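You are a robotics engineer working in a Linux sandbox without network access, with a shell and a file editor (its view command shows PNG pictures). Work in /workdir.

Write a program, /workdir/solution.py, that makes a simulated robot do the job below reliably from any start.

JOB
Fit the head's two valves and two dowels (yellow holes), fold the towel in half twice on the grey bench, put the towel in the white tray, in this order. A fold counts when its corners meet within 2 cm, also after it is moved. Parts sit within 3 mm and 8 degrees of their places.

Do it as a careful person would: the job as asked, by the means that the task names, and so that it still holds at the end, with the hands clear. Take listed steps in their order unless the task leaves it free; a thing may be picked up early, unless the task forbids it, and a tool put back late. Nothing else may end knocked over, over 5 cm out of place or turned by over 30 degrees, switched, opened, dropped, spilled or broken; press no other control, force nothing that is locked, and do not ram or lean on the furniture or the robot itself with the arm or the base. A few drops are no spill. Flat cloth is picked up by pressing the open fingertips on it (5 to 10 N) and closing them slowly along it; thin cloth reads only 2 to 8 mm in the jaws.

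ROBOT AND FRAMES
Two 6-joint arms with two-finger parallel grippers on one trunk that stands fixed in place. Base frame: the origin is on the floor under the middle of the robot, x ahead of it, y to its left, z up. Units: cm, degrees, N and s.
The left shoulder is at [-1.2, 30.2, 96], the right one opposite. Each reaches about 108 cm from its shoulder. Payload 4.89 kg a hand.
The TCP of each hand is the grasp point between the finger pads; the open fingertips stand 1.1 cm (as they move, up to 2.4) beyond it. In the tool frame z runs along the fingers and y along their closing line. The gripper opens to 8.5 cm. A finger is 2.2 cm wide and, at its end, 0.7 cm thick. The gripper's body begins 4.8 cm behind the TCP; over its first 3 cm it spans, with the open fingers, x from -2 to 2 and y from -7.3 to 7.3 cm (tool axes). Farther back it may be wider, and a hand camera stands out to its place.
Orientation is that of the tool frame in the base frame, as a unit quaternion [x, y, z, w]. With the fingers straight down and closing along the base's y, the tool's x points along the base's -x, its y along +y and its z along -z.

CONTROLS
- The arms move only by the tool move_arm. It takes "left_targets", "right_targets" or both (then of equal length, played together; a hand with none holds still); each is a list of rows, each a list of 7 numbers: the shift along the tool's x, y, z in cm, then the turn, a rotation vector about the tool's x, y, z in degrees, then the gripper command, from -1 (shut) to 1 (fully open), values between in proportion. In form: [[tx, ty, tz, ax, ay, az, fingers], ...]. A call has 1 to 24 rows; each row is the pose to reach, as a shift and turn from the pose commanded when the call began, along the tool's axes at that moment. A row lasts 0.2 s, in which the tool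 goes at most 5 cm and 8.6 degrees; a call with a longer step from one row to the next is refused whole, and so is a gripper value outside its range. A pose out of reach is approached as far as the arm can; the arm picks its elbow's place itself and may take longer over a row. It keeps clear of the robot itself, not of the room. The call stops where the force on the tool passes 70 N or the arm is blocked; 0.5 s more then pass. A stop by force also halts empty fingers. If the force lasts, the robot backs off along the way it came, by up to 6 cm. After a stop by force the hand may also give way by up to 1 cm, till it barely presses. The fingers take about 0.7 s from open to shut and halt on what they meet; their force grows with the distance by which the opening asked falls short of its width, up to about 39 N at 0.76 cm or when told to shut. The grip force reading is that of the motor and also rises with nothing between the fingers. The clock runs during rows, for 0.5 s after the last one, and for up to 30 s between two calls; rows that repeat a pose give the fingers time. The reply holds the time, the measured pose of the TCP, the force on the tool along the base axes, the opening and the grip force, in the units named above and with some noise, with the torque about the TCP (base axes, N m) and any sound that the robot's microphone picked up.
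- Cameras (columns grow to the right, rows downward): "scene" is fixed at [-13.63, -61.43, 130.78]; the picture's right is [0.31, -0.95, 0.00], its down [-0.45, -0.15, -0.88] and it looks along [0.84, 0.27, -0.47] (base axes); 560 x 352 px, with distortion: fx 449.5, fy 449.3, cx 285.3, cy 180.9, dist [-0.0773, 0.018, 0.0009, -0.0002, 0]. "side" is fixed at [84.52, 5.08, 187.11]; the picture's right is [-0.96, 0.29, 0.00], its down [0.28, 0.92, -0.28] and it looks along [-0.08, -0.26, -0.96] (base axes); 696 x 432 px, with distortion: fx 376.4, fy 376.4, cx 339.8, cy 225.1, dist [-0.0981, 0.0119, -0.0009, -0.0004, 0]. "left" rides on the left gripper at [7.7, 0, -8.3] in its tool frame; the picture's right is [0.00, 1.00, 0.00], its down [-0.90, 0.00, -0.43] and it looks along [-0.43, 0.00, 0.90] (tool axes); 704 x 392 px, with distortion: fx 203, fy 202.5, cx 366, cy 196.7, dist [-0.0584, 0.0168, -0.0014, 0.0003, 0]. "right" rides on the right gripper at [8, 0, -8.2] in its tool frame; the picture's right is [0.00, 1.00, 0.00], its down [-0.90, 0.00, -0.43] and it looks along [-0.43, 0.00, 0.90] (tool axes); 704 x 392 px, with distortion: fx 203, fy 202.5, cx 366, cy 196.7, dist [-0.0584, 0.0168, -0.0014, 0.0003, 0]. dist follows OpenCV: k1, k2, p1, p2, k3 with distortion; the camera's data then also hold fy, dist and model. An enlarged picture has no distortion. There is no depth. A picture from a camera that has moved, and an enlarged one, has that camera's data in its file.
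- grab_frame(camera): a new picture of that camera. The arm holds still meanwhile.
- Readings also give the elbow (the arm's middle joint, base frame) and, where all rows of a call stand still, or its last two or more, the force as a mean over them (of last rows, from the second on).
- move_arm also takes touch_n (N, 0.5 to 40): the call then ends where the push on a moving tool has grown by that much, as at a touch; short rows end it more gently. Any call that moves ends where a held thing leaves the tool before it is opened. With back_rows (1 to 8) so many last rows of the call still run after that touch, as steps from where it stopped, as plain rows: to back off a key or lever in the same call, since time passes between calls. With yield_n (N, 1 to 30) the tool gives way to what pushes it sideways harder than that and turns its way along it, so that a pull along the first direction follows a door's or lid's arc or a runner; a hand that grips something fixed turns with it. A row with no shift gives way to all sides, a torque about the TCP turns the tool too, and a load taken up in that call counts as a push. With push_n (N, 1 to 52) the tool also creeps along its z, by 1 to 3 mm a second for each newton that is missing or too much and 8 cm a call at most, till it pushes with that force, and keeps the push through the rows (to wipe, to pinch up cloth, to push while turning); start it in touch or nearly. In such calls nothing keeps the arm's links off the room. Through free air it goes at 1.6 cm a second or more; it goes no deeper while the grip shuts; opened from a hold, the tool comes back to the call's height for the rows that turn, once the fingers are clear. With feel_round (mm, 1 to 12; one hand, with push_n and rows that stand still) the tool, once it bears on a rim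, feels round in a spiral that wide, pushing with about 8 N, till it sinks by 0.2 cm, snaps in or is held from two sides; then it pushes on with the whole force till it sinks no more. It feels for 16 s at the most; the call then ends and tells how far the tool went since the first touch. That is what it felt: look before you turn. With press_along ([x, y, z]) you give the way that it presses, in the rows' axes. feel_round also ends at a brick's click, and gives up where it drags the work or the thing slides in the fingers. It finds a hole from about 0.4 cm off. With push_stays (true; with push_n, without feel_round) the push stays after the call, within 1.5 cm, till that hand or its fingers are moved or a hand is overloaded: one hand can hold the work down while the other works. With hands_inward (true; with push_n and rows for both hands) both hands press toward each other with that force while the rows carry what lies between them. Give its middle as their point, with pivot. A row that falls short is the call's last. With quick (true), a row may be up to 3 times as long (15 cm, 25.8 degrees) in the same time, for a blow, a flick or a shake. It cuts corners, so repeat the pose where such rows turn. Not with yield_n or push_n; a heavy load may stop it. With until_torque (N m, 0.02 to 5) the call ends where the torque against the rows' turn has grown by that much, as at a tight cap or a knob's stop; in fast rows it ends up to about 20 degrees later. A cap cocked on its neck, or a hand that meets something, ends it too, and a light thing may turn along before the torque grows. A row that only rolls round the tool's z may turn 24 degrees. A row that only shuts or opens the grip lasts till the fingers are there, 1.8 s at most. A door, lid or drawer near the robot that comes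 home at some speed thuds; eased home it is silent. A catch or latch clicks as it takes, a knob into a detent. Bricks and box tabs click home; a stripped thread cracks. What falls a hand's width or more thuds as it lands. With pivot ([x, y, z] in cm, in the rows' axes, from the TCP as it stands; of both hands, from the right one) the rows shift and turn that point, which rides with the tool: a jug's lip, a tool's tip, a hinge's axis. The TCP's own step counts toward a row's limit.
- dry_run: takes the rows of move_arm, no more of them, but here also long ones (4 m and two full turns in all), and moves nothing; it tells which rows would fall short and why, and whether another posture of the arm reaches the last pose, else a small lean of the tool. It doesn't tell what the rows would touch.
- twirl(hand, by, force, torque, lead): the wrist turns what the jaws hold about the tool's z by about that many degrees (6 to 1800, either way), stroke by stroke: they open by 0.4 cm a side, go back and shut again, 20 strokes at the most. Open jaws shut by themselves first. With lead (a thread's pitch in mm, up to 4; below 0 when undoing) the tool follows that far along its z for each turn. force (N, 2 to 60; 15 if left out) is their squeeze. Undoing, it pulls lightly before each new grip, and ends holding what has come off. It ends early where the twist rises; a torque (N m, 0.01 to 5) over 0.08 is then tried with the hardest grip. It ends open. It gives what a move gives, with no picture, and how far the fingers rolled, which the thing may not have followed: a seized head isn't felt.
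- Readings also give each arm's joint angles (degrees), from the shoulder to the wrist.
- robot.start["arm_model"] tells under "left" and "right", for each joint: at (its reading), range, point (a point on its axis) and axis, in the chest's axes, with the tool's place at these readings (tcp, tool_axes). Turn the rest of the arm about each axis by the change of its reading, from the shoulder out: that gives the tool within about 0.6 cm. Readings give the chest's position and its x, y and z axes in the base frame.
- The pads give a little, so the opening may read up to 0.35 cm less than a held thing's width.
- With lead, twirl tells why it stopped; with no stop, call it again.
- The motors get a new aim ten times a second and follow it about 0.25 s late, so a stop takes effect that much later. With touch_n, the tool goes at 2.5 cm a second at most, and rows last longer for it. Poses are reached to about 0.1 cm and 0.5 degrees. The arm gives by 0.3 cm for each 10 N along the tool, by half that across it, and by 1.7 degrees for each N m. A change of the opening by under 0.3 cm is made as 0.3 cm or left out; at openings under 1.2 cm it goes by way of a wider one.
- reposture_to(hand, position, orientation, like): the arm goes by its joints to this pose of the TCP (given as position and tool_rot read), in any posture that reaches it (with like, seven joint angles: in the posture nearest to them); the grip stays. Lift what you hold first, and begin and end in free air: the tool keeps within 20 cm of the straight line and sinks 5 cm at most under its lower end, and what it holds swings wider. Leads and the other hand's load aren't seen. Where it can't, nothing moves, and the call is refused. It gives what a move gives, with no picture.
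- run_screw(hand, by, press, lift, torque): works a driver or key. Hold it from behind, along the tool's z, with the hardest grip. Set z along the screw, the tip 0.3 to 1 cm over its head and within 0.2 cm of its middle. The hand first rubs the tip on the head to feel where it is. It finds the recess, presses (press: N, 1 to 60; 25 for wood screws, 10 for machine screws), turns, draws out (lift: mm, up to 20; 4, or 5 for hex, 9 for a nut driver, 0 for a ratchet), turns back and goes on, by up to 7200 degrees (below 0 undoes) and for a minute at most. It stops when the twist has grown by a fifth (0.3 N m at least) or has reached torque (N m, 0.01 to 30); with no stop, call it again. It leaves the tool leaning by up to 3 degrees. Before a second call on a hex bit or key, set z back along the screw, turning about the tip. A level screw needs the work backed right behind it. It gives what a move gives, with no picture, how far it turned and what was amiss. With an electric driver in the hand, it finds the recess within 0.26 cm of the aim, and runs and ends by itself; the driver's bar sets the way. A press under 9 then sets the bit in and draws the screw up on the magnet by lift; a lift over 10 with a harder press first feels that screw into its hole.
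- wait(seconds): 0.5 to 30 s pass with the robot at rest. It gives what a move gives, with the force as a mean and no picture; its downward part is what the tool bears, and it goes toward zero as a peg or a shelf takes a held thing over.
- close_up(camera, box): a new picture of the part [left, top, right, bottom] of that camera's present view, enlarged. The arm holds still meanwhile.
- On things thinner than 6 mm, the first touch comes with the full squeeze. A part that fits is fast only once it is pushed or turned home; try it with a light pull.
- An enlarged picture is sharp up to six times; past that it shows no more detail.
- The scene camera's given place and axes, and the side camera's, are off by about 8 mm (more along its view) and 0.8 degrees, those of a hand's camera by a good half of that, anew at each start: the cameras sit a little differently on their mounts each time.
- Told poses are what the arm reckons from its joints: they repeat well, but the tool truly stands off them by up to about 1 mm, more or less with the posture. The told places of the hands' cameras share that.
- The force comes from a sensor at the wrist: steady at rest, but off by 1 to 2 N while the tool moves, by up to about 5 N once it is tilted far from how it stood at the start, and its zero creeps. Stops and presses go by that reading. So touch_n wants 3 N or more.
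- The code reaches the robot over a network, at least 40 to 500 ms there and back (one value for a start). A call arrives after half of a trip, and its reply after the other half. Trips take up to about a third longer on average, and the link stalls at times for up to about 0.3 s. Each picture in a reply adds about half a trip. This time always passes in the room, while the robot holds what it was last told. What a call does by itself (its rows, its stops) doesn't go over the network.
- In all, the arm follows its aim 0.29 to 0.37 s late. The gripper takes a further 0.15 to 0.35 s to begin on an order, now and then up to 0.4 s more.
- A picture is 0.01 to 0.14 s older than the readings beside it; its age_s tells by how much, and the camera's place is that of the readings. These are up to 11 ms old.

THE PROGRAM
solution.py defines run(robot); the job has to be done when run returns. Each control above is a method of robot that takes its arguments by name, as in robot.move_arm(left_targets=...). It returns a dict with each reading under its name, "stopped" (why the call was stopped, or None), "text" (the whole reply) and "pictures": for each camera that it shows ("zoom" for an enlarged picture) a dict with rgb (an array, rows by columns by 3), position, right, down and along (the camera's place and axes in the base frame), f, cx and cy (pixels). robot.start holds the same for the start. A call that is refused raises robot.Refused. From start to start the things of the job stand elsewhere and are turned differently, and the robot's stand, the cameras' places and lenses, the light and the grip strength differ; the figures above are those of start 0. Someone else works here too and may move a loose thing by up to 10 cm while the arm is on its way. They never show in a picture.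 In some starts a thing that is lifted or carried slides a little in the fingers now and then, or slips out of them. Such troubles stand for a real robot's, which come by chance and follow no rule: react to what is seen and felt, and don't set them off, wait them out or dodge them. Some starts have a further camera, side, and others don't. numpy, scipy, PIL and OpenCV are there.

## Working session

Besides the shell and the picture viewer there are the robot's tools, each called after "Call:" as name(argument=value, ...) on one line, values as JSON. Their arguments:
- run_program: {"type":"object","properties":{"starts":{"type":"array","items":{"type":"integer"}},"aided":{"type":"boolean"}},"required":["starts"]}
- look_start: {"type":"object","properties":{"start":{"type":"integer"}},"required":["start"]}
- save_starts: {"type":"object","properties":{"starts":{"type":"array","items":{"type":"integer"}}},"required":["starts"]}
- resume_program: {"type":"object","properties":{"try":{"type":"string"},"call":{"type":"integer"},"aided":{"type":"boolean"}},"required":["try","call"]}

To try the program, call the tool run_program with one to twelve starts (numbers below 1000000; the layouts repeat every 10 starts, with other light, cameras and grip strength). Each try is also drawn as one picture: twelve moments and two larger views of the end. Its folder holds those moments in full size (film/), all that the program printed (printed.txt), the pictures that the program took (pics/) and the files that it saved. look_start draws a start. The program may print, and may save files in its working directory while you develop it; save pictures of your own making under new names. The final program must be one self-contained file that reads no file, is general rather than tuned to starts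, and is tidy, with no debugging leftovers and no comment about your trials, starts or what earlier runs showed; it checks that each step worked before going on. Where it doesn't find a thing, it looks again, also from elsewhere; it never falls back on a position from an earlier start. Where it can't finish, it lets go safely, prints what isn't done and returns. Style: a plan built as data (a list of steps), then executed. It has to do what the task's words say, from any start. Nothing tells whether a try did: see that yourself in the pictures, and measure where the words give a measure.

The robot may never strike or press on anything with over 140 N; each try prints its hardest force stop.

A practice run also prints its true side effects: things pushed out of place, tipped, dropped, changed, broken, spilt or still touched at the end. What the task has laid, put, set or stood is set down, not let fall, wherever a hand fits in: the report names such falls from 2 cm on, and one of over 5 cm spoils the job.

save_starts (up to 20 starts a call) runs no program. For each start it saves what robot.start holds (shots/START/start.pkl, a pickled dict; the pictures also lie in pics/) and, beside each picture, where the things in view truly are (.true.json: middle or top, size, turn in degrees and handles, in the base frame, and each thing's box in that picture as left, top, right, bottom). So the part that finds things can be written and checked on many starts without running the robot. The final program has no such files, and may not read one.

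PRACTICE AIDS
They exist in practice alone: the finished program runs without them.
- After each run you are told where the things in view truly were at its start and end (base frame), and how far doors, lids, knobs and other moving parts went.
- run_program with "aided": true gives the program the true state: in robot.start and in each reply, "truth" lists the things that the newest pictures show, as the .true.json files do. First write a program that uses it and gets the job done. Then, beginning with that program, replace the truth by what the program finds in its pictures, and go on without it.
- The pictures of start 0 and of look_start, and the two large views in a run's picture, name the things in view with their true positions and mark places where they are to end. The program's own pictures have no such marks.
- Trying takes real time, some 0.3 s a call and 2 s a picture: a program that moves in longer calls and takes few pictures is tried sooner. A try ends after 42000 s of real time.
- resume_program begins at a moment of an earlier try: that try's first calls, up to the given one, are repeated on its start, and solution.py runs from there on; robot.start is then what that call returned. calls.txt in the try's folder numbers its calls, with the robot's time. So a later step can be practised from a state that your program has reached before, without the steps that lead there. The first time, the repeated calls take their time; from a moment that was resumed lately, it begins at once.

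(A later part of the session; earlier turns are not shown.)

```bash
cd /workdir && cat src/40_rig.py dev/dbg.py dev/common.py dev/lib.py dev/mont.py
```

```text
# ---------------------------------------------------------------- the robot

def finger_outlines(opening):
    """Corner sets, in tool axes from the shut fingertips, of what a hand's camera sees of it."""
    end, gap = -tip_retreat(opening), opening / 2
    parts = [list(itertools.product((-2.2, 2.2), (-4.2, 4.2), (-7.0, -9.5)))]
    for side in (-1, 1):
        pad = [(gap - 0.15, end + 0.2), (gap + 0.9, end + 0.2), (gap + 1.5, end - 0.6),
               (gap + 1.6, end - 4.2), (gap - 0.15, end - 4.2)]
        links = [(gap - 0.2, end - 3.7), (gap + 3.3, end - 4.2), (7.3, -9.0), (0.8, -9.0)]
        parts.append([(x, side * y, z) for x in (-1.3, 1.3) for y, z in pad])
        parts.append([(x, side * y, z) for x in (-2.1, 2.1) for y, z in links])
    return [np.array(part, float) for part in parts]


class Rig:
    """The robot's controls in terms of poses in the base frame."""

    def __init__(self, robot):
        self.robot, self.state = robot, robot.start
        chest = np.array(robot.start["chest position"], float)
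        self.arms = {hand: Arm(robot.start["arm_model"][hand], chest) for hand in (LEFT, RIGHT)}
        self.asked = {hand: self.opening(hand) for hand in self.arms}
        self.mounts = {hand: np.zeros(6) for hand in self.arms}
        self.obstacles = {}

    def call(self, control, **arguments):
        reply = getattr(self.robot, control)(**arguments)
        if "left_position" in reply and "right_position" in reply:
            self.state = reply
        return reply

    def tool(self, hand):
        axes = Rotation.from_quat(self.state[hand + "_tool_rot"]).as_matrix()
        return np.array(self.state[hand + "_position"], float), axes

    def pose(self, hand):
        tcp, axes = self.tool(hand)
        return self.arms[hand].unwound(pose_from(tcp + TIP * axes[:, 2], axes))

    def opening(self, hand):
        return float(self.state[hand + "_opening"])

    def force(self, hand):
        return np.array(self.state[hand + "_contact_force"], float)

    def row(self, hand, pose, opening):
        tcp, axes = self.tool(hand)
        goal = axes_of(pose)
        shift = axes.T @ (pose[:3] - TIP * goal[:, 2] - tcp)
        fingers = np.clip(2 * opening / FULL_OPENING - 1, -1, 1)
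        return [round(float(v), 4) for v in (*shift, *turn_of(axes.T @ goal), fingers)]

    def play(self, paths, openings=None, **options):
        """Runs through one pose a row, for one hand or both. Tells why it stopped early, or None."""
        count = len(next(iter(paths.values())))
        calls = -(-count // 22)
        for part in np.array_split(np.arange(count), calls):
            targets = {}
            for hand, path in paths.items():
                widths = (openings or {}).get(hand, [self.asked[hand]] * count)
                targets[hand + "_targets"] = [self.row(hand, path[k], widths[k]) for k in part]
                self.asked[hand] = widths[part[-1]]
            stopped = self.call("move_arm", **targets, **options)["stopped"]
            if stopped:
                return stopped
        return None

    def move(self, hand, *poses, step=4.0, angle=8.0, opening=None, **options):
        """Goes straight from pose to pose."""
        if opening is not None:
            self.asked[hand] = opening
        stations = [self.pose(hand)] + [self.arms[hand].unwound(pose) for pose in poses]
        path = np.vstack([between(a, b, step, angle) for a, b in zip(stations, stations[1:])])
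        return self.play({hand: path}, **options)

    def move_both(self, goals, step=3.0, angle=8.0, **options):
        """Takes the hands through their lists of poses in step with each other."""
        paths = {hand: [self.pose(hand)] for hand in goals}
        for poses in zip(*goals.values()):
            ends = {hand: self.arms[hand].unwound(pose) for hand, pose in zip(goals, poses)}
            count = max(len(between(paths[hand][-1], ends[hand], step, angle)) for hand in goals)
            for hand, path in paths.items():
                path.extend(np.linspace(path[-1], ends[hand], count + 1)[1:])
        return self.play({hand: path[1:] for hand, path in paths.items()}, **options)

    def shift(self, hand, by, **options):
        return self.move(hand, shifted(self.pose(hand), np.asarray(by, float)), **options)

    def grip(self, hand, opening, rows=1, **options):
        """Sets the opening in so many even steps and tells what it then reads."""
        widths = [*np.linspace(self.opening(hand), opening, rows + 1)[1:], opening]
        self.play({hand: [self.pose(hand)] * len(widths)}, {hand: widths}, **options)
        return self.opening(hand)

    def stand(self, hand, rows, **options):
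        return self.play({hand: [self.pose(hand)] * rows}, **options)

    def surroundings(self, hand, without=()):
        """All that this hand and its arm keep clear of, the other arm included."""
        things = [thing for name, thing in self.obstacles.items() if name not in without]
        other = LEFT if hand == RIGHT else RIGHT
        spheres = self.arms[other].spheres(self.pose(other), self.opening(other))
        if spheres is not None and other not in without:
            things.append(Spheres(spheres + [0, 0, 0, 0.5]))
        return things

    def clearance(self, hand, pose, opening, without=()):
        arm = self.arms[hand]
        return arm.clearance(arm.unwound(pose), opening, self.surroundings(hand, without))

    def route(self, hand, goal, opening):
        """The shortest of some simple ways to the goal that keeps clear of everything."""
        arm, things = self.arms[hand], self.surroundings(hand)
        start, goal = self.pose(hand), arm.unwound(goal)
        margins = [min(arm.clearance(pose, opening, things) - 0.2, 2.0) for pose in (start, goal)]
        if margins[1] < -0.2:
            raise Setback(f"the {hand} hand has no room at {np.round(goal[:3])}")

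        def is_clear(a, b):
            for pose in between(a, b, 2.0, 6.0):
                needed = min(2.0, *(margin + 0.1 * length(pose[:3] - end[:3])
                                    for margin, end in zip(margins, (start, goal))))
                if arm.clearance(pose, opening, things) < needed:
                    return False
            return True

        def withdrawn(pose, rise, inward):
            hub = np.array([55.0, arm.base[1] if hand == RIGHT else 5.0, pose[2]])
            return shifted(pose, rise * UP + inward * (hub - pose[:3]))

        ways = [[goal]]
        for rise, inward in itertools.product((0, 5, 12, 22), (0.0, 0.25, 0.6, 1.0)):
            first, last = withdrawn(start, rise, inward), withdrawn(goal, rise, inward)
            ways += [[first, goal], [last, goal], [(first + last) / 2, goal], [first, last, goal]]
            ways.append([withdrawn(start, rise, 0), first, last, withdrawn(goal, rise, 0), goal])
        ways.sort(key=lambda way: sum(length(b[:3] - a[:3]) + 1 for a, b in zip([start] + way, way)))
        for way in ways:
            if all(is_clear(a, b) for a, b in zip([start] + way, way)):
                return way
        raise Setback(f"the {hand} hand has no clear way to {np.round(goal[:3])}")

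    def travel(self, hand, goal, opening=None, **options):
        """Goes to a pose through free air."""
        widest = max(self.opening(hand), opening or 0.0)
        stopped = self.move(hand, *self.route(hand, goal, widest), opening=opening, **options)
        if stopped or length(self.pose(hand)[:3] - goal[:3]) > 1.0:
            raise Setback(f"the {hand} hand did not arrive ({stopped or 'out of reach'})")

    def view(self, camera, picture):
        hidden = []
        cube = np.array(list(itertools.product((-0.85, 0.85), repeat=3)))
        for hand, arm in self.arms.items():
            pose, opening = self.pose(hand), self.opening(hand)
            spheres = arm.spheres(pose, opening)
            if hand == camera:
                hidden += [pose[:3] + part @ axes_of(pose).T for part in finger_outlines(opening)]
            elif spheres is not None:
                hidden += [sphere[:3] + sphere[3] * cube for sphere in spheres]
        return View(picture, self.mounts.get(camera, np.zeros(6)), hidden)

    def look(self, camera):
        return self.view(camera, self.call("grab_frame", camera=camera)["pictures"][camera])

    def lens(self, hand, pose):
        """The view, without a new picture, that a hand's camera has at a pose."""
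        start, picture = self.robot.start, dict(self.robot.start["pictures"][hand])
        axes = axes_of(pose)
        change = axes @ Rotation.from_quat(start[hand + "_tool_rot"]).as_matrix().T
        offset = np.subtract(picture["position"], start[hand + "_position"])
        picture.update({k: change @ picture[k] for k in ("right", "down", "along")})
        picture["position"] = pose[:3] - TIP * axes[:, 2] + change @ offset
        return View(picture, self.mounts[hand])

    def zoom(self, hand, place, radius):
        """An enlarged picture of what lies within the radius of a place."""
        lens = self.lens(hand, self.pose(hand))
        pixels = lens.project(place + radius * np.vstack([lens.axes.T, -lens.axes.T]))
        size = np.array(lens.rgb.shape[1::-1])
        low = np.clip(pixels.min(axis=0), 0, size - 40)
        high = np.clip(pixels.max(axis=0), low + 40, size)
        reply = self.call("close_up", camera=hand, box=[int(v) for v in (*low, *high)])
        return self.view(hand, reply["pictures"]["zoom"])

    def facing(self, hand, place, distance, lean, yaw, off_axis=(0.0, 0.0)):
        """The pose at which a hand's camera has the place at this distance and off its axis."""
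        lens = self.lens(hand, make_pose((0, 0, 0), lean, yaw))
        return make_pose(place - lens.place - distance * lens.axes @ unit([*off_axis, 1.0]), lean, yaw)


# ---- development hooks
import pickle, time
ARM_MODEL={'left': {'at': [31.33, 24.16, 0.0, 69.09, 93.24, 90.09, 31.34], 'range': [[-170.0, 170.0], [-95.0, 112.0], [0.0, 0.0], [2.0, 164.0], [-66.0, 273.0], [-170.0, 170.0], [-175.0, 175.0]], 'point': [[6.0, 42.0, 0.0], [-1.18, 30.21, 0.0], [-1.18, 30.21, 0.0], [20.5, 32.36, 38.78], [53.93, 12.01, 36.55], [47.32, 1.16, 36.55], [55.87, -4.03, 26.55]], 'axis': [[0.0, 0.0, -1.0], [0.52, 0.8542, 0.0], [0.0, 0.0, 0.0], [0.52, 0.8542, 0.0], [-0.52, -0.8542, 0.0], [0.8542, -0.52, -0.0003], [-0.0006, -0.0015, 1.0]], 'slides': [False, False, False, False, False, False, False], 'tcp': [55.88, -4.01, 12.34], 'tool_axes': [[-1.0, -0.0001, -0.0006], [-0.0001, 1.0, 0.0015], [0.0006, 0.0015, -1.0]]}, 'right': {'at': [-38.17, -15.92, 0.0, 119.69, 103.8, 89.96, -38.13], 'range': [[-170.0, 170.0], [-95.0, 112.0], [0.0, 0.0], [2.0, 164.0], [-66.0, 273.0], [-170.0, 170.0], [-175.0, 175.0]], 'point': [[6.0, -42.0, 0.0], [14.53, -31.15, 0.0], [14.53, -31.15, 0.0], [-2.73, -34.25, 40.87], [27.2, -57.78, 31.54], [35.05, -47.79, 31.54], [42.92, -53.97, 21.55]], 'axis': [[0.0, 0.0, 1.0], [0.618, 0.7862, 0.0], [0.0, 0.0, 0.0], [0.618, 0.7862, 0.0], [-0.618, -0.7862, 0.0], [-0.7862, 0.618, -0.0006], [0.0009, 0.0001, -1.0]], 'slides': [False, False, False, False, False, False, False], 'tcp': [42.93, -53.97, 7.34], 'tool_axes': [[-1.0, 0.0007, -0.0009], [0.0007, 1.0, 0.0001], [0.0009, 0.0001, -1.0]]}}
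def P(*a): print(*[np.round(x,2).tolist() if isinstance(x,(np.ndarray,float,np.floating)) else x for x in a],flush=True)
def tru(rig,name):
    return [t for t in (rig.truth or []) if t['name']==name]
_call=Rig.call
def _c(self,control,**k):
    r=_call(self,control,**k)
    if r.get('truth'): self.truth=r['truth']
    self.ncall=getattr(self,'ncall',0)+1
    known=('stopped','text','truth','pictures','time_s','chest position','chest axes')
    extra={a:b for a,b in r.items() if a not in known and not a.startswith(('left_','right_')) and 'joints allow' not in a and not a.startswith('stopped')}
    if control=='move_arm' and (extra or (r['stopped'] and 'as much as was asked' not in r['stopped'])): print('   [%d]'%self.ncall,r['stopped'],extra,flush=True)
    return r
Rig.call=_c; Rig.truth=None
_view=Rig.view
def _v(self,camera,picture):
    v=_view(self,camera,picture)
    p={a:b for a,b in picture.items() if a!='rgb'}
    pickle.dump(dict(picture=p,mount=self.mounts.get(camera,np.zeros(6)),hidden=v.hidden,truth=self.truth,camera=camera,poses={h:self.pose(h) for h in self.arms},openings={h:self.opening(h) for h in self.arms}),open('v%03d.pkl'%self.ncall,'wb'))
    return v
Rig.view=_v
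def setup(robot):
    if 'arm_model' not in robot.start: robot.start['arm_model']=ARM_MODEL
    for h in (LEFT,RIGHT):
        if h not in robot.start['pictures']:
            robot.start['pictures'][h]=robot.grab_frame(camera=h)['pictures'][h]
    rig=Rig(robot); rig.truth=robot.start.get('truth')
    rig.obstacles=dict(bench=Box.spanning((57.4,-74.5,0),(109.6,16.8,73)),wall=Box.spanning((-50,-100,0),(130,-75,250)),back=Box.spanning((110,-100,0),(130,100,250)),shelf=Box.spanning((69.7,20,0),(115,120,200)))
    if rig.truth:
        for t in tru(rig,'scraped cylinder head'): rig.obstacles['head']=Box(t['centre'],t['size'],t['yaw'])
    return rig
def towel(rig):
    t=tru(rig,'towel')[0]; P('towel',t['own_corners'],t['lies_open'],t['top_z']); return np.array(t['own_corners'])
def st(rig,h,tag=''):
    s=rig.state; P(tag,rig.ncall,s['time_s'],rig.pose(h),'F',s[h+'_contact_force'],'o',s[h+'_opening'],s[h+'_grasp_force'])
def pinch0(rig,h,at,yaw,lean=(0,0),o=4,rows=3,push=7):
    g=make_pose(at_height(at,74),lean,yaw)
    rig.travel(h,shifted(g,3*UP),opening=o)
    rig.move(h,g,shifted(g,-1.5*UP),step=0.4,touch_n=4); st(rig,h,'touch')
    rig.stand(h,3,push_n=push); st(rig,h,'push')
    rig.grip(h,0,rows,push_n=push); st(rig,h,'shut')
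    rig.shift(h,2*UP,step=1); st(rig,h,'lift')
def resumed(robot):
    rig=setup(robot)
    for h in (LEFT,RIGHT):
        if rig.opening(h)<1.0: rig.asked[h]=0.0
    return rig
def go(rig,*ps,**o):
    for p in ps: P('  clear',np.array([rig.clearance(h,p[h],0,(LEFT,RIGHT,'bench')) for h in p]))
    rig.move_both({h:[p[h] for p in ps] for h in (LEFT,RIGHT)},**o); st(rig,LEFT); st(rig,RIGHT)
def pinch1(rig,h,at,yaw,o,lean=(0,0),slide=np.zeros(3),rows=14,push=7):
    g=make_pose(at_height(at,74.3-tip_retreat(o)),lean,yaw)
    rig.travel(h,shifted(g,4*UP),opening=o)
    rig.move(h,g,shifted(g,-1.8*UP),step=0.4,touch_n=4)
    rig.stand(h,3,push_n=push); p=rig.pose(h); st(rig,h,'push')
    ks=list(np.linspace(0,1,rows+1)[1:])
    rig.play({h:[shifted(p,k*slide) for k in ks]},{h:[o*(1-k) for k in ks]},push_n=push); st(rig,h,'shut')
    rig.shift(h,2*UP,step=1); st(rig,h,'lift')
import glob,pickle,sys,os
for f in sorted(glob.glob('/workdir/src/*.py')): exec(compile(open(f).read(),f,'exec'))
from mont import mont
np.set_printoptions(precision=2,suppress=True,linewidth=160)
class Fake:
    def __init__(s,n): s.start=pickle.load(open(f'/workdir/shots/{n}/start.pkl','rb'))
def load(run,n,mount=None):
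    run=glob.glob(f'/workdir/runs/{run}*')[0] if not os.path.isdir(str(run)) else run
    d=pickle.load(open(f'{run}/v{n:03d}.pkl','rb'))
    vs=sorted(glob.glob(f'{run}/v[0-9]*.pkl'),key=lambda f:int(f.split('/v')[-1][:-4])); ps=sorted([f for f in glob.glob(f'{run}/pics/*.png')],key=lambda f:int(os.path.basename(f).split('_')[0]))
    f=ps[len(ps)-len(vs)+vs.index(f'{run}/v{n:03d}.pkl')]
    d['picture']['rgb']=cv2.imread(f)[:,:,::-1].copy()
    v=View(d['picture'],d['mount'] if mount is None else mount,d['hidden']); v.d=d
    return v
def bgr(v): return np.ascontiguousarray(v.rgb[:,:,::-1])
def views(run):
    run=glob.glob(f'/workdir/runs/{run}*')[0]
    return sorted(int(f.split('/v')[-1][:-4]) for f in glob.glob(f'{run}/v[0-9]*.pkl'))
import cv2,sys,numpy as np
def mont(files,out,cols=3,scale=1.0,labels=None):
    ims=[cv2.imread(f) if isinstance(f,str) else f for f in files]
    ims=[cv2.resize(i,None,fx=scale,fy=scale,interpolation=cv2.INTER_AREA if scale<1 else cv2.INTER_CUBIC) for i in ims]
    h=max(i.shape[0] for i in ims); w=max(i.shape[1] for i in ims)
    rows=(len(ims)+cols-1)//cols
    M=np.zeros((rows*h,cols*w,3),np.uint8)
    for k,i in enumerate(ims):
        r,c=divmod(k,cols); M[r*h:r*h+i.shape[0],c*w:c*w+i.shape[1]]=i
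        l=labels[k] if labels else (files[k][-28:] if isinstance(files[k],str) else str(k))
        cv2.putText(M,l,(c*w+3,r*h+12),0,0.4,(0,255,255),1)
    cv2.imwrite(out,M)
if __name__=='__main__':
    mont(sys.argv[4:],sys.argv[1],int(sys.argv[2]),float(sys.argv[3]))
```

View /workdir/start0/pics/000_side.png

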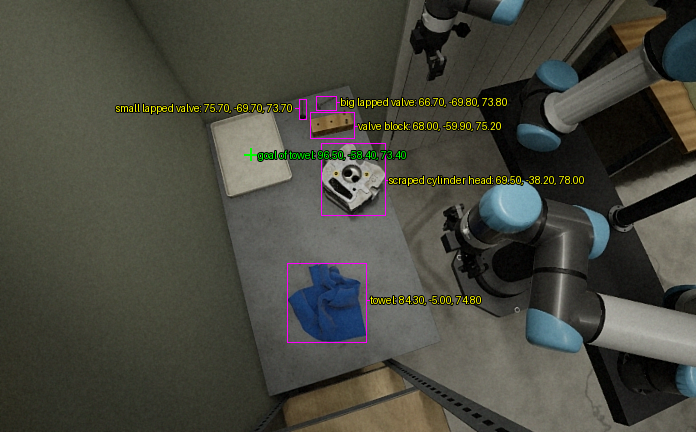

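View /workdir/start0/pics/000_right.png

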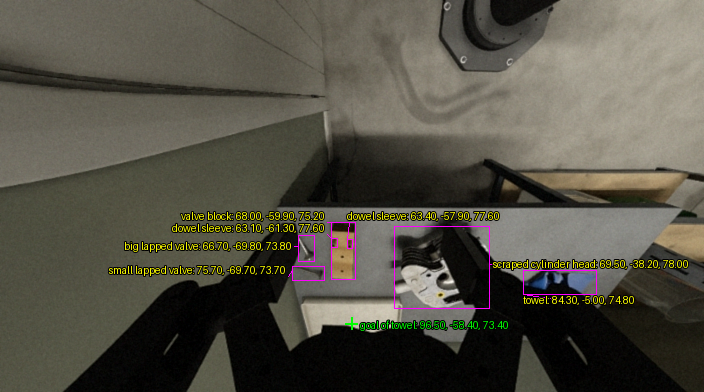

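```bash
cd /workdir && cat dev/truths.py && python3 dev/truths.py 0 1 2 3 4 5 6 7 8 9 && cat dev/cal0.py dev/model0.py && ls shots/0 shots/0/pics && cat shots/0/pics/*right.true.json
```

```text
import json,glob,pickle,sys
def truth(s):
    T={}
    for f in glob.glob(f'/workdir/shots/{s}/pics/*.true.json'):
        for t in json.load(open(f))['things']:
            key=t['name']+(str(t['centre']) if t['name']=='dowel sleeve' else '')
            T[key]=t
    return T
if __name__=='__main__':
  for s in map(int,sys.argv[1:]):
    T=truth(s); d=pickle.load(open(f'/workdir/shots/{s}/start.pkl','rb'))
    print('==',s,'L',d['left_position'],d['left_tool_rot'],'R',d['right_position'],d['right_tool_rot'],d['chest position'], {c:(p['rgb'].shape[:2],p['f']) for c,p in d['pictures'].items()})
    for k in sorted(T):
        t=T[k]
        print('  ',t['name'],{a:b for a,b in t.items() if a not in('name','box','foot_top_z','corners')})
== 0 L [55.88, -4.01, 108.33] [0.0, 1.0, 0.001, 0.0] R [42.93, -53.97, 103.35] [0.0, 1.0, 0.0, 0.0] [-0.0, 0.01, 95.99] {'scene': ((352, 560), 449.5), 'right': ((392, 704), 203.0), 'left': ((392, 704), 203.0), 'side': ((432, 696), 376.4)}
   big lapped valve {'centre': [66.7, -69.8, 73.8], 'size': [2.8, 2.8, 7.8], 'yaw': 112.0, 'tilt': 82}
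   dowel sleeve {'centre': [63.1, -61.3, 77.6], 'size': [0.9, 0.9, 2.0], 'yaw': -94.0, 'tilt': 0}
   dowel sleeve {'centre': [63.4, -57.9, 77.6], 'size': [0.9, 0.9, 2.0], 'yaw': -94.0, 'tilt': 0}
   grey bench {'top': [83.4, -28.8, 73.0], 'size': [89.5, 50.5], 'yaw': -90.0}
   scraped cylinder head {'centre': [69.5, -38.2, 78.0], 'size': [17.8, 21.5, 10.0], 'yaw': -144.0, 'tilt': 0}
   small lapped valve {'centre': [75.7, -69.7, 73.7], 'size': [2.4, 2.4, 7.8], 'yaw': 166.0, 'tilt': 83}
   towel {'centre': [84.3, -5.0, 74.8], 'top_z': 78.8, 'own_corners': [[82.3, -8.0, 73.1], [85.6, -15.5, 75.6], [96.4, -8.4, 73.1], [78.0, 8.6, 73.1]], 'lies_open': 0.3}
   valve block {'centre': [68.0, -59.9, 75.2], 'size': [5.0, 14.0, 4.4], 'yaw': -94.0, 'tilt': 0}
   white tray {'top': [96.5, -58.4, 73.4], 'size': [26.8, 20.2], 'yaw': -89.0}
== 1 L [46.65, -8.51, 103.21] [0.001, 1.0, 0.0, -0.001] R [44.03, -53.4, 107.06] [0.0, 1.0, 0.0, 0.001] [-0.01, -0.01, 96.01] {'scene': ((352, 560), 449.5), 'right': ((392, 704), 203.0), 'left': ((392, 704), 203.0), 'side': ((432, 696), 477.1)}
   big lapped valve {'centre': [77.9, -66.5, 73.8], 'size': [2.8, 2.8, 7.8], 'yaw': 117.0, 'tilt': 82}
   dowel sleeve {'centre': [61.6, -64.7, 77.6], 'size': [0.9, 0.9, 2.0], 'yaw': -124.0, 'tilt': 0}
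   dowel sleeve {'centre': [63.5, -61.9, 77.6], 'size': [0.9, 0.9, 2.0], 'yaw': -124.0, 'tilt': 0}
   grey bench {'top': [83.4, -28.8, 73.0], 'size': [89.5, 50.5], 'yaw': -90.0}
   scraped cylinder head {'centre': [69.0, -43.2, 78.0], 'size': [17.8, 21.5, 10.0], 'yaw': 30.0, 'tilt': 0}
   small lapped valve {'centre': [64.7, -70.2, 73.7], 'size': [2.4, 2.4, 7.8], 'yaw': 1.0, 'tilt': 83}
   towel {'centre': [80.6, -11.6, 74.8], 'top_z': 79.3, 'own_corners': [[75.5, -13.7, 73.1], [86.4, -21.8, 76.5], [88.4, -14.0, 73.1], [75.3, 2.6, 73.1]], 'lies_open': 0.31}
   valve block {'centre': [66.5, -66.1, 75.2], 'size': [5.0, 14.0, 4.4], 'yaw': -124.0, 'tilt': 0}
   white tray {'top': [96.6, -51.7, 73.4], 'size': [26.8, 20.2], 'yaw': -88.0}
== 2 L [55.97, -3.18, 105.91] [0.0, 1.0, 0.0, 0.0] R [52.39, -56.53, 106.72] [0.0, 1.0, 0.0, 0.001] [-0.0, 0.01, 96.02] {'scene': ((352, 560), 280.5), 'right': ((392, 704), 203.0), 'left': ((392, 704), 203.0)}
   big lapped valve {'centre': [80.9, -67.0, 73.8], 'size': [2.8, 2.8, 7.8], 'yaw': -42.0, 'tilt': 82}
   dowel sleeve {'centre': [69.0, -61.5, 77.6], 'size': [0.9, 0.9, 2.0], 'yaw': -89.0, 'tilt': 0}
   dowel sleeve {'centre': [69.1, -64.9, 77.6], 'size': [0.9, 0.9, 2.0], 'yaw': -89.0, 'tilt': 0}
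   grey bench {'top': [83.4, -28.8, 73.0], 'size': [89.5, 50.5], 'yaw': -90.0}
   scraped cylinder head {'centre': [67.6, -44.4, 78.0], 'size': [17.8, 21.5, 10.0], 'yaw': 116.0, 'tilt': 0}
   small lapped valve {'centre': [57.9, -70.1, 73.4], 'size': [2.4, 2.4, 7.8], 'yaw': 103.0, 'tilt': 79}
   towel {'centre': [80.0, -12.6, 75.0], 'top_z': 79.3, 'own_corners': [[78.7, -17.0, 73.1], [86.2, -21.5, 74.8], [89.7, -5.8, 73.1], [68.3, 0.0, 73.1]], 'lies_open': 0.33}
   valve block {'centre': [73.8, -63.1, 75.2], 'size': [5.0, 14.0, 4.4], 'yaw': -89.0, 'tilt': 0}
   white tray {'top': [95.7, -53.8, 73.4], 'size': [26.8, 20.2], 'yaw': -90.0}
== 3 L [55.76, -5.82, 103.81] [0.0, 1.0, 0.0, 0.0] R [40.34, -53.42, 106.11] [0.001, 1.0, -0.001, 0.001] [-0.01, -0.0, 96.0] {'scene': ((352, 560), 380.1), 'right': ((392, 704), 203.0), 'left': ((392, 704), 203.0), 'side': ((432, 696), 549.9)}
   big lapped valve {'centre': [72.6, -72.2, 73.8], 'size': [2.8, 2.8, 7.8], 'yaw': -55.0, 'tilt': 82}
   dowel sleeve {'centre': [61.5, -53.4, 77.6], 'size': [0.9, 0.9, 2.0], 'yaw': -90.0, 'tilt': 0}
   dowel sleeve {'centre': [61.5, -56.8, 77.6], 'size': [0.9, 0.9, 2.0], 'yaw': -90.0, 'tilt': 0}
   grey bench {'top': [83.5, -28.8, 73.0], 'size': [89.5, 50.5], 'yaw': -90.0}
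   scraped cylinder head {'centre': [72.7, -37.9, 78.0], 'size': [17.8, 21.5, 10.0], 'yaw': -70.0, 'tilt': 0}
   small lapped valve {'centre': [71.4, -58.5, 73.7], 'size': [2.4, 2.4, 7.8], 'yaw': 133.0, 'tilt': 83}
   towel {'centre': [77.8, -14.3, 74.7], 'top_z': 78.8, 'own_corners': [[75.9, -19.8, 73.1], [87.4, -20.1, 76.1], [87.9, -2.1, 73.5], [63.0, -10.3, 73.1]], 'lies_open': 0.34}
   valve block {'centre': [66.3, -55.1, 75.2], 'size': [5.0, 14.0, 4.4], 'yaw': -90.0, 'tilt': 0}
   white tray {'top': [95.7, -53.8, 73.4], 'size': [26.8, 20.2], 'yaw': -90.0}
== 4 L [47.02, -6.18, 112.59] [0.0, 1.0, 0.0, 0.0] R [40.2, -55.14, 106.67] [0.001, 1.0, 0.0, 0.001] [0.01, 0.0, 95.99] {'scene': ((352, 560), 417.6), 'right': ((392, 704), 203.0), 'left': ((392, 704), 203.0)}
   big lapped valve {'centre': [78.5, -69.7, 73.8], 'size': [2.8, 2.8, 7.8], 'yaw': 129.0, 'tilt': 82}
   dowel sleeve {'centre': [66.5, -54.1, 77.6], 'size': [0.9, 0.9, 2.0], 'yaw': -72.0, 'tilt': 0}
   dowel sleeve {'centre': [67.5, -57.3, 77.6], 'size': [0.9, 0.9, 2.0], 'yaw': -72.0, 'tilt': 0}
   grey bench {'top': [83.4, -28.8, 73.0], 'size': [89.5, 50.5], 'yaw': -90.0}
   scraped cylinder head {'centre': [68.7, -32.7, 78.0], 'size': [17.8, 21.5, 10.0], 'yaw': 25.0, 'tilt': 0}
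   small lapped valve {'centre': [70.9, -66.8, 73.7], 'size': [2.4, 2.4, 7.8], 'yaw': -114.0, 'tilt': 83}
   towel {'centre': [80.1, -4.1, 75.0], 'top_z': 79.6, 'own_corners': [[80.7, -8.8, 73.1], [91.7, -9.0, 76.1], [86.3, 2.3, 73.1], [65.4, 0.1, 73.1]], 'lies_open': 0.32}
   valve block {'centre': [71.6, -54.3, 75.2], 'size': [5.0, 14.0, 4.4], 'yaw': -72.0, 'tilt': 0}
   white tray {'top': [96.7, -55.9, 73.4], 'size': [26.8, 20.2], 'yaw': -91.0}
== 5 L [56.07, 0.32, 106.63] [0.0, 1.0, 0.0, 0.0] R [46.73, -53.83, 101.88] [0.0, 1.0, 0.0, 0.001] [0.0, 0.0, 95.99] {'scene': ((352, 560), 449.5), 'right': ((392, 704), 203.0), 'left': ((392, 704), 203.0), 'side': ((432, 696), 549.9)}
   big lapped valve {'centre': [60.9, -47.3, 73.8], 'size': [2.8, 2.8, 7.8], 'yaw': -162.0, 'tilt': 82}
   dowel sleeve {'centre': [63.9, -66.5, 77.6], 'size': [0.9, 0.9, 2.0], 'yaw': -101.0, 'tilt': 0}
   dowel sleeve {'centre': [64.6, -63.1, 77.6], 'size': [0.9, 0.9, 2.0], 'yaw': -101.0, 'tilt': 0}
   grey bench {'top': [83.4, -28.8, 73.0], 'size': [89.5, 50.5], 'yaw': -90.0}
   scraped cylinder head {'centre': [75.7, -48.3, 78.0], 'size': [17.8, 21.5, 10.0], 'yaw': -90.0, 'tilt': 0}
   small lapped valve {'centre': [92.4, -68.5, 73.7], 'size': [2.4, 2.4, 7.8], 'yaw': -175.0, 'tilt': 83}
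   towel {'centre': [83.0, -3.6, 74.7], 'top_z': 78.3, 'own_corners': [[80.9, -6.7, 73.1], [88.9, -13.1, 75.4], [98.5, -2.0, 73.2], [74.7, 9.6, 73.1]], 'lies_open': 0.31}
   valve block {'centre': [69.0, -65.7, 75.2], 'size': [5.0, 14.0, 4.4], 'yaw': -101.0, 'tilt': 0}
   white tray {'top': [95.9, -47.5, 73.4], 'size': [26.8, 20.2], 'yaw': -90.0}
== 6 L [46.62, -8.66, 103.92] [-0.001, 1.0, 0.0, -0.001] R [44.79, -62.82, 110.52] [0.001, 1.0, -0.001, 0.001] [-0.01, -0.0, 96.02] {'scene': ((352, 560), 410.7), 'right': ((392, 704), 203.0), 'left': ((392, 704), 203.0), 'side': ((432, 696), 487.8)}
   big lapped valve {'centre': [76.3, -59.1, 73.8], 'size': [2.8, 2.8, 7.8], 'yaw': -70.0, 'tilt': 82}
   dowel sleeve {'centre': [68.5, -68.5, 77.6], 'size': [0.9, 0.9, 2.0], 'yaw': -93.0, 'tilt': 0}
   dowel sleeve {'centre': [68.7, -65.1, 77.6], 'size': [0.9, 0.9, 2.0], 'yaw': -93.0, 'tilt': 0}
   grey bench {'top': [83.5, -28.8, 73.0], 'size': [89.5, 50.5], 'yaw': -90.0}
   scraped cylinder head {'centre': [70.4, -42.0, 78.0], 'size': [17.8, 21.5, 10.0], 'yaw': -14.0, 'tilt': 0}
   small lapped valve {'centre': [62.7, -59.8, 73.7], 'size': [2.4, 2.4, 7.8], 'yaw': 86.0, 'tilt': 83}
   towel {'centre': [76.1, -12.8, 74.9], 'top_z': 79.2, 'own_corners': [[75.7, -16.2, 73.1], [83.9, -20.7, 75.8], [84.2, -5.9, 73.1], [63.2, -5.2, 73.1]], 'lies_open': 0.29}
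   white tray {'top': [94.6, -52.8, 73.4], 'size': [26.8, 20.2], 'yaw': -91.0}
== 7 L [38.39, -6.23, 107.76] [-0.001, 1.0, 0.001, 0.001] R [38.36, -47.48, 108.19] [0.0, 1.0, 0.0, 0.0] [0.01, -0.0, 96.01] {'scene': ((352, 560), 449.5), 'right': ((392, 704), 203.0), 'left': ((392, 704), 203.0), 'side': ((432, 696), 445.5)}
   big lapped valve {'centre': [82.4, -61.4, 73.8], 'size': [2.8, 2.8, 7.8], 'yaw': 4.0, 'tilt': 82}
   dowel sleeve {'centre': [64.0, -64.8, 77.6], 'size': [0.9, 0.9, 2.0], 'yaw': -79.0, 'tilt': 0}
   dowel sleeve {'centre': [64.6, -68.1, 77.6], 'size': [0.9, 0.9, 2.0], 'yaw': -79.0, 'tilt': 0}
   grey bench {'top': [83.4, -28.8, 73.0], 'size': [89.5, 50.5], 'yaw': -90.0}
   scraped cylinder head {'centre': [69.0, -36.9, 78.0], 'size': [17.8, 21.5, 10.0], 'yaw': 57.0, 'tilt': 0}
   small lapped valve {'centre': [69.1, -55.0, 73.7], 'size': [2.4, 2.4, 7.8], 'yaw': -34.0, 'tilt': 83}
   towel {'centre': [85.4, -5.6, 74.7], 'top_z': 78.4, 'own_corners': [[84.4, -10.0, 73.1], [90.6, -15.5, 75.3], [91.8, -2.9, 73.4], [73.1, 5.1, 73.1]], 'lies_open': 0.33}
   white tray {'top': [97.1, -55.2, 73.4], 'size': [26.8, 20.2], 'yaw': -90.0}
== 8 L [46.65, -8.58, 104.89] [0.0, 1.0, 0.0, 0.0] R [37.16, -53.47, 109.66] [-0.002, 1.0, -0.001, 0.001] [0.02, 0.0, 96.01] {'scene': ((352, 560), 418.8), 'right': ((392, 704), 203.0), 'left': ((392, 704), 203.0), 'side': ((432, 696), 492.0)}
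   big lapped valve {'centre': [63.7, -71.4, 73.8], 'size': [2.8, 2.8, 7.8], 'yaw': 120.0, 'tilt': 82}
   dowel sleeve {'centre': [71.4, -63.4, 77.6], 'size': [0.9, 0.9, 2.0], 'yaw': -95.0, 'tilt': 0}
   dowel sleeve {'centre': [71.7, -60.0, 77.6], 'size': [0.9, 0.9, 2.0], 'yaw': -95.0, 'tilt': 0}
   grey bench {'top': [83.4, -28.8, 73.0], 'size': [89.5, 50.5], 'yaw': -90.0}
   scraped cylinder head {'centre': [71.2, -43.4, 78.0], 'size': [17.8, 21.5, 10.0], 'yaw': -162.0, 'tilt': 0}
   small lapped valve {'centre': [57.3, -61.9, 73.3], 'size': [2.4, 2.4, 7.8], 'yaw': 70.0, 'tilt': 77}
   towel {'centre': [72.9, -8.4, 74.8], 'top_z': 79.0, 'own_corners': [[71.3, -12.4, 73.1], [81.4, -16.8, 75.7], [85.6, -1.4, 73.1], [61.6, 1.9, 73.1]], 'lies_open': 0.33}
   white tray {'top': [96.8, -51.6, 73.4], 'size': [26.8, 20.2], 'yaw': -92.0}
== 9 L [46.79, -7.71, 104.74] [0.0, 1.0, -0.001, 0.0] R [48.09, -57.31, 112.3] [0.0, 1.0, 0.0, 0.0] [-0.01, 0.01, 96.01] {'scene': ((352, 560), 449.5), 'right': ((392, 704), 203.0), 'left': ((392, 704), 203.0), 'side': ((432, 696), 485.0)}
   big lapped valve {'centre': [67.8, -70.5, 73.8], 'size': [2.8, 2.8, 7.8], 'yaw': -82.0, 'tilt': 82}
   dowel sleeve {'centre': [64.4, -61.2, 77.6], 'size': [0.9, 0.9, 2.0], 'yaw': -82.0, 'tilt': 0}
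   dowel sleeve {'centre': [64.8, -64.6, 77.6], 'size': [0.9, 0.9, 2.0], 'yaw': -82.0, 'tilt': 0}
   grey bench {'top': [83.4, -28.8, 73.0], 'size': [89.5, 50.5], 'yaw': -90.0}
   scraped cylinder head {'centre': [68.0, -43.0, 78.0], 'size': [17.8, 21.5, 10.0], 'yaw': 64.0, 'tilt': 0}
   small lapped valve {'centre': [78.0, -64.7, 73.7], 'size': [2.4, 2.4, 7.8], 'yaw': 173.0, 'tilt': 83}
   towel {'centre': [79.3, -6.9, 74.7], 'top_z': 79.3, 'own_corners': [[78.3, -9.4, 73.1], [84.6, -16.0, 75.9], [92.5, -3.9, 73.1], [70.6, 5.3, 73.1]], 'lies_open': 0.31}
   valve block {'centre': [69.3, -62.3, 75.2], 'size': [5.0, 14.0, 4.4], 'yaw': -82.0, 'tilt': 0}
   white tray {'top': [96.1, -48.6, 73.4], 'size': [26.8, 20.2], 'yaw': -89.0}
import pickle,cv2,numpy as np,sys
sys.path.insert(0,'/workdir/dev')
from base0 import *
from scipy.optimize import least_squares
from scipy import ndimage as ndi
def camR(p):
    U,_,V=np.linalg.svd(np.c_[p['right'],p['down'],p['along']]); return U@V
def fix(p,x):
    R=camR(p); q=dict(p); q['position']=p['position']+R@x[:3]; R=R@Rot.from_rotvec(x[3:6],degrees=True).as_matrix()
    q['right'],q['down'],q['along']=R.T; return q
def back(p,uv,z):
    uv=np.atleast_2d(uv).astype(float)
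    K=np.array([[p['f'],0,p['cx']],[0,p.get('fy',p['f']),p['cy']],[0,0,1]])
    n=cv2.undistortPoints(uv[:,None],K,p.get('dist'))[:,0]
    d=np.c_[n,np.ones(len(n))]@camR(p).T
    return p['position']+d*((z-p['position'][2])/d[:,2])[:,None]
def rings(p):
    im=cv2.GaussianBlur(p['rgb'].astype(np.float32),(0,0),0.8)
    y=(np.minimum(im[...,0],im[...,1]*1.15)-im[...,2])
    m=(y/(im.max(2)+5)>0.55)&(y>25)
    cs,_=cv2.findContours(m.astype(np.uint8),cv2.RETR_EXTERNAL,cv2.CHAIN_APPROX_NONE)
    out=[]
    for c in cs:
        if len(c)<40: continue
        P=back(p,c[:,0],83)[:,:2]
        s=np.linalg.lstsq(np.c_[2*P,np.ones(len(P))],(P**2).sum(1),rcond=None)[0]; C=s[:2]; r=np.sqrt(s[2]+C@C)
        if abs(r-0.8)>0.15 or np.std(np.linalg.norm(P-C,axis=1))>0.04: continue
        a=np.linspace(0,2*np.pi,72,endpoint=False); rr=np.linspace(r-0.15,r+0.2,36)
        Q=np.stack([C[0]+np.cos(a)[:,None]*rr,C[1]+np.sin(a)[:,None]*rr,np.full((72,36),83.)],-1)
        uv=project(p,Q.reshape(-1,3)); v=ndi.map_coordinates(y,[uv[:,1],uv[:,0]],order=1).reshape(72,36)
        v=(v-v[:,-4:].mean(1,keepdims=True)); v/=v[:,:4].mean(1,keepdims=True)
        e=rr[0]+(np.clip(v,0,1).sum(1)-0.5)*0.01
        out.append((C,project(p,np.c_[C[0]+np.cos(a)*e,C[1]+np.sin(a)*e,np.full(72,83.)])))
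    return sorted(out,key=lambda o:o[0][0])
def calib(pics,show=True):
    obs=[(p,rings(p)) for p in pics]; obs=[o for o in obs if len(o[1])==2]
    x0=np.r_[np.zeros(6),obs[0][1][0][0],obs[0][1][1][0],83,0.8]
    def res(x):
        o=[]
        for p,rs in obs:
            q=fix(p,x)
            for k in range(2): o.append(np.linalg.norm(back(q,rs[k][1],x[10])[:,:2]-x[6+2*k:8+2*k],axis=1)-x[11])
        return np.concatenate(o)
    s=least_squares(res,x0)
    print(len(obs),np.round(s.x,3),np.std(s.fun))
    if show:
      for p,rs in obs:
        q=fix(p,s.x); print([np.round(back(q,rs[k][1],s.x[10])[:,:2].mean(0)-s.x[6+2*k:8+2*k],3) for k in range(2)])
    return s.x
if __name__=='__main__':
    pics=[pickle.load(open(f'/workdir/runs/003_start3/h{i:02d}z0.pkl','rb')) for i in range(11)]
    x=calib(pics); np.save('/tmp/x3.npy',x)
    for sub in ([0,1,5,6,10],[0,3,4,6,10],[1,6,10,3],[1,6,7,10,5,3]): calib([pics[i] for i in sub],False)
    for p in pics[:3]:
        st=p['state']; R=Rot.from_quat(st['right_tool_rot']).as_matrix(); print(R.T@(p['position']-st['right_position']), (R.T@camR(p)).round(4).tolist())
from cal0 import *
from mont import mont
x=np.load('/tmp/x3.npy')
pics=[fix(pickle.load(open(f'/workdir/runs/003_start3/h{i:02d}z1.pkl','rb')),x) for i in range(11)]
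def ray(p,uv):
    d=back(p,uv,0)[0]-p['position']; return p['position'],d/np.linalg.norm(d)
def tri(obs):
    A=np.zeros((3,3)); b=np.zeros(3)
    for i,uv in obs:
        o,d=ray(pics[i],uv); M=np.eye(3)-np.outer(d,d); A+=M; b+=M@o
    return np.linalg.solve(A,b)
gs=tri([(0,(289,85)),(3,(240,466-392)),(4,(1057-704,477-392)),(1,(992-704,19))])
gb=tri([(0,(330,220)),(3,(282,608-392)),(4,(1096-704,611-392))])
ss=tri([(0,(282,71)),(3,(263,456-392)),(4,(1022-704,467-392))])
sb=tri([(0,(328,222)),(3,(309,609-392)),(4,(1067-704,614-392))])
A=np.r_[x[6:8],x[10]]; B=np.r_[x[8:10],x[10]]; O=(A+B)/2
ex=(B-A)/np.linalg.norm(B-A); F=np.c_[ex,np.cross([0,0,1],ex),[0,0,1]]
print('ring dist',np.linalg.norm(B-A),'dir',np.degrees(np.arctan2(ex[1],ex[0])),'O',O, 'centre in F',F.T@(np.array([72.7,-37.9,78])-O))
G=[cv2.GaussianBlur(np.log(p['rgb'].astype(np.float32).mean(2)+6),(0,0),1.0) for p in pics]
def circ(c,dr=0,n=60):
    N=np.array([c[3],c[4],1.]); N/=np.linalg.norm(N); u=np.cross(N,[1,0,0]); u/=np.linalg.norm(u); v=np.cross(N,u)
    a=np.linspace(0,2*np.pi,n,endpoint=False)[:,None]
    return c[:3]+(c[5]+dr)*(np.cos(a)*u+np.sin(a)*v)
def samp(i,P):
    uv=project(pics[i],P); return ndi.map_coordinates(G[i],[uv[:,1],uv[:,0]],order=1,mode='nearest')
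from scipy.optimize import minimize
def fit(c0,views,sign=1,w=0.03,free=range(6)):
    c0=np.array(c0,float); free=list(free)
    for ww in(2*w,w):
        def f(v):
            c=c0.copy(); c[free]=v
            return -sum(np.tanh(2*sign*(samp(i,circ(c,ww))-samp(i,circ(c,-ww)))).mean() for i in views)/len(views)
        s=minimize(f,c0[free],method='Nelder-Mead',options=dict(initial_simplex=np.vstack([c0[free],c0[free]+np.eye(len(free))*0.04]),xatol=1e-3,fatol=1e-4)); c0[free]=s.x
    N=F.T@np.array([c0[3],c0[4],1]); c=F.T@(c0[:3]-O)
    print(c.round(3),'rad %.3f az %.1f'%(np.hypot(*c[:2]),np.degrees(np.arctan2(c[1],c[0]))),'tilt %.1f az %.1f'%(np.degrees(np.arctan(np.hypot(*N[:2]))),np.degrees(np.arctan2(N[1],N[0]))),'r',c0[5].round(3),round(s.fun,2))
    return c0
out=[]
for s,g,r in((ss,gs,1.25),(sb,gb,1.45)):
    n=(s-g)/(s-g)[2]; print(F.T@(s-O),F.T@(g-O),np.degrees(np.arctan(np.hypot(*n[:2]))))
    out.append(fit([*s,n[0],n[1],r],range(11)))
    out.append(fit([*(out[-1][:3]-0.15*n),n[0],n[1],r-0.2],range(11)))
    out.append(fit([*g,n[0],n[1],0.3],[0,3,4,5]+([1,8,9] if r<1.3 else [2]),w=0.05,free=[0,1,2,5]))
    d=out[-3][:3]-out[-1][:3]; print('axis',np.degrees(np.arctan(np.hypot(*d[:2])/d[2])),np.linalg.norm(d))
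out.append(fit([*O,0,0,3.1],range(11),free=[0,1,2,5]))
ims=[]
for i in(0,2,3,5):
    im=cv2.GaussianBlur(pics[i]['rgb'][:,:,::-1],(0,0),0.8); im=(255*np.clip(im/100.,0,1)**0.6).astype(np.uint8)
    for c in out:
        for u in project(pics[i],circ(c,n=16)): cv2.circle(im,tuple(int(round(k)) for k in u),0,(0,255,0))
    ims.append(im[:,130:530])
mont(ims,'/tmp/m.png',2,1.4)
shots/0:
pics
start.pkl

shots/0/pics:
000_left.json
000_left.png
000_left.true.json
000_right.json
000_right.png
000_right.true.json
000_scene.json
000_scene.png
000_scene.true.json
000_side.json
000_side.png
000_side.true.json
{"time_s": 0.0, "things": [{"name": "scraped cylinder head", "centre": [69.5, -38.2, 78.0], "size": [17.8, 21.5, 10.0], "yaw": -144.0, "tilt": 0, "foot_top_z": [73.0, 83.0], "box": [394, 226, 489, 308]}, {"name": "big lapped valve", "centre": [66.7, -69.8, 73.8], "size": [2.8, 2.8, 7.8], "yaw": 112.0, "tilt": 82, "foot_top_z": [71.9, 75.7], "box": [298, 235, 314, 261]}, {"name": "small lapped valve", "centre": [75.7, -69.7, 73.7], "size": [2.4, 2.4, 7.8], "yaw": 166.0, "tilt": 83, "foot_top_z": [72.1, 75.4], "box": [292, 266, 324, 280]}, {"name": "dowel sleeve", "centre": [63.4, -57.9, 77.6], "size": [0.9, 0.9, 2.0], "yaw": -94.0, "tilt": 0, "foot_top_z": [76.6, 78.6], "box": [347, 239, 352, 248]}, {"name": "dowel sleeve", "centre": [63.1, -61.3, 77.6], "size": [0.9, 0.9, 2.0], "yaw": -94.0, "tilt": 0, "foot_top_z": [76.6, 78.6], "box": [331, 238, 337, 247]}, {"name": "towel", "centre": [84.3, -5.0, 74.8], "corners": [[78.0, 8.6, 73.1], [75.6, -7.4, 74.5], [88.3, -15.6, 73.1], [94.9, 1.8, 73.5]], "top_z": 78.8, "own_corners": [[82.3, -8.0, 73.1], [85.6, -15.5, 75.6], [96.4, -8.4, 73.1], [78.0, 8.6, 73.1]], "lies_open": 0.3, "box": [523, 270, 596, 294]}, {"name": "grey bench",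 "top": [83.4, -28.8, 73.0], "size": [89.5, 50.5], "yaw": -90.0}, {"name": "white tray", "top": [96.5, -58.4, 73.4], "size": [26.8, 20.2], "yaw": -89.0}, {"name": "valve block", "centre": [68.0, -59.9, 75.2], "size": [5.0, 14.0, 4.4], "yaw": -94.0, "tilt": 0, "foot_top_z": [73.0, 77.4], "box": [331, 222, 355, 279]}]}
```

```bash
cd /workdir && ls runs/002_start0 runs/002_start0/pics runs/003_start3 | head -120; cat dev/pk.py; cat dev/e2.py
```

```text
runs/002_start0:
b2.pkl
big.pkl
block.pkl
blockz.pkl
calls.txt
film
film.png
head.pkl
headz.pkl
headzz.pkl
pics
printed.txt
small.pkl
solution.py

runs/002_start0/pics:
000_left.json
000_left.png
000_right.json
000_right.png
000_scene.json
000_scene.png
000_side.json
000_side.png
002_right.json
002_right.png
003_zoom.json
003_zoom.png
004_zoom.json
004_zoom.png
007_right.json
007_right.png
008_zoom.json
008_zoom.png
009_right.json
009_right.png
010_zoom.json
010_zoom.png
011_zoom.json
011_zoom.png
012_zoom.json
012_zoom.png

runs/003_start3:
calls.txt
f0.pkl
f1.pkl
f2.pkl
film
film.png
g0.pkl
g0z.pkl
g1.pkl
g1z.pkl
g2z.pkl
g3z.pkl
g4z.pkl
h00.pkl
h00z0.pkl
h00z1.pkl
h01.pkl
h01z0.pkl
h01z1.pkl
h02.pkl
h02z0.pkl
h02z1.pkl
h03.pkl
h03z0.pkl
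h03z1.pkl
h04.pkl
h04z0.pkl
h04z1.pkl
h05.pkl
h05z0.pkl
h05z1.pkl
h06.pkl
h06z0.pkl
h06z1.pkl
h07.pkl
h07z0.pkl
h07z1.pkl
h08.pkl
h08z0.pkl
h08z1.pkl
h09.pkl
h09z0.pkl
h09z1.pkl
h10.pkl
h10z0.pkl
h10z1.pkl
ov.pkl
pics
printed.txt
solution.py
tw.pkl
twz0.pkl
import pickle,sys,cv2
sys.path.insert(0,'/workdir/dev')
from mont import mont
d=sys.argv[1]
ims=[pickle.load(open(f'{d}/{n}.pkl','rb'))['rgb'][:,:,::-1].copy() for n in sys.argv[4:]]
mont(ims,'/tmp/m.png',int(sys.argv[2]),float(sys.argv[3]),sys.argv[4:])
def run(robot):
    g=Rig(robot)
    T={t['name']:t for t in robot.start['truth']}
    H=np.array(T['scraped cylinder head']['centre']); H[2]=83
    def look(P,dist,name,sizes,yaw=0,lean=25.6,roll=0,hand='right'):
        R=Rz(yaw)@Rax([1,0,0],roll)@Rax([0,1,0],lean)@DOWN
        along=R@np.array([-0.432,0,0.9018])
        cam=np.array(P)-along*dist
        p=cam-R@np.array([8,0,-8.2])
        r=g.move(hand,p,R)
        print(name,np.round(p,2),r[hand+'_position'],r[hand+'_joint angles'])
        pic=g.shot(hand,name)
        for k,size in enumerate(sizes):
            c=project(pic,P)[0]; h=size/dist*pic['f']/2
            z=g.shot(hand,name+'z%d'%k,[c[0]-h,c[1]-h,c[0]+h,c[1]+h])
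    g.move('right',[60,-42,100])
    i=0
    for yaw,lean,roll,d in [(0,25.6,0,18),(0,5,0,19),(0,45,0,19),(0,25,18,19),(0,25,-18,19),(0,25,0,30),(70,15,0,19),(140,10,0,19),(70,0,0,22),(0,0,0,24),(-70,10,0,19)]:
        look(H,d,'h%02d'%i,[13,7],yaw,lean,roll); i+=1
    look([75,-45,73],50,'ov',[],0,10)
    look([80,-5,73],42,'tw',[30],0,20,hand='left')
    g.move('right',[62,-35,100],DOWN)
    # view of the right gripper from the left camera
    Rl=Rz(-90)@Rax([0,1,0],-64.4)@DOWN
    g.move('left',[55,-5,105],Rz(-90)@DOWN)
    r=g.move('left',[50,-8,105],Rl); print(r['left_position'],r['left_joint angles'])
    g.move('right',[50,-35,105],DOWN)
    g.shot('left','g0'); g.shot('left','g0z',[280,110,450,290])
    g.move('right',R=Rz(90)@DOWN)
    g.shot('left','g1'); g.shot('left','g1z',[280,110,450,290])
    for k,o in enumerate([0,-0.5,-1]):
        r=g.move('right',g=o,hold=5); print(o,r['right_opening'],r['right_grasp_force'],r['right_position'])
        g.shot('left','g%dz'%(k+2),[280,110,450,290]); g.shot('right','f%d'%k)
```

```bash
cd /workdir && python3 dev/pk.py runs/002_start0 2 1.0 block blockz big small headz headzz
```

```text
(no output)
```

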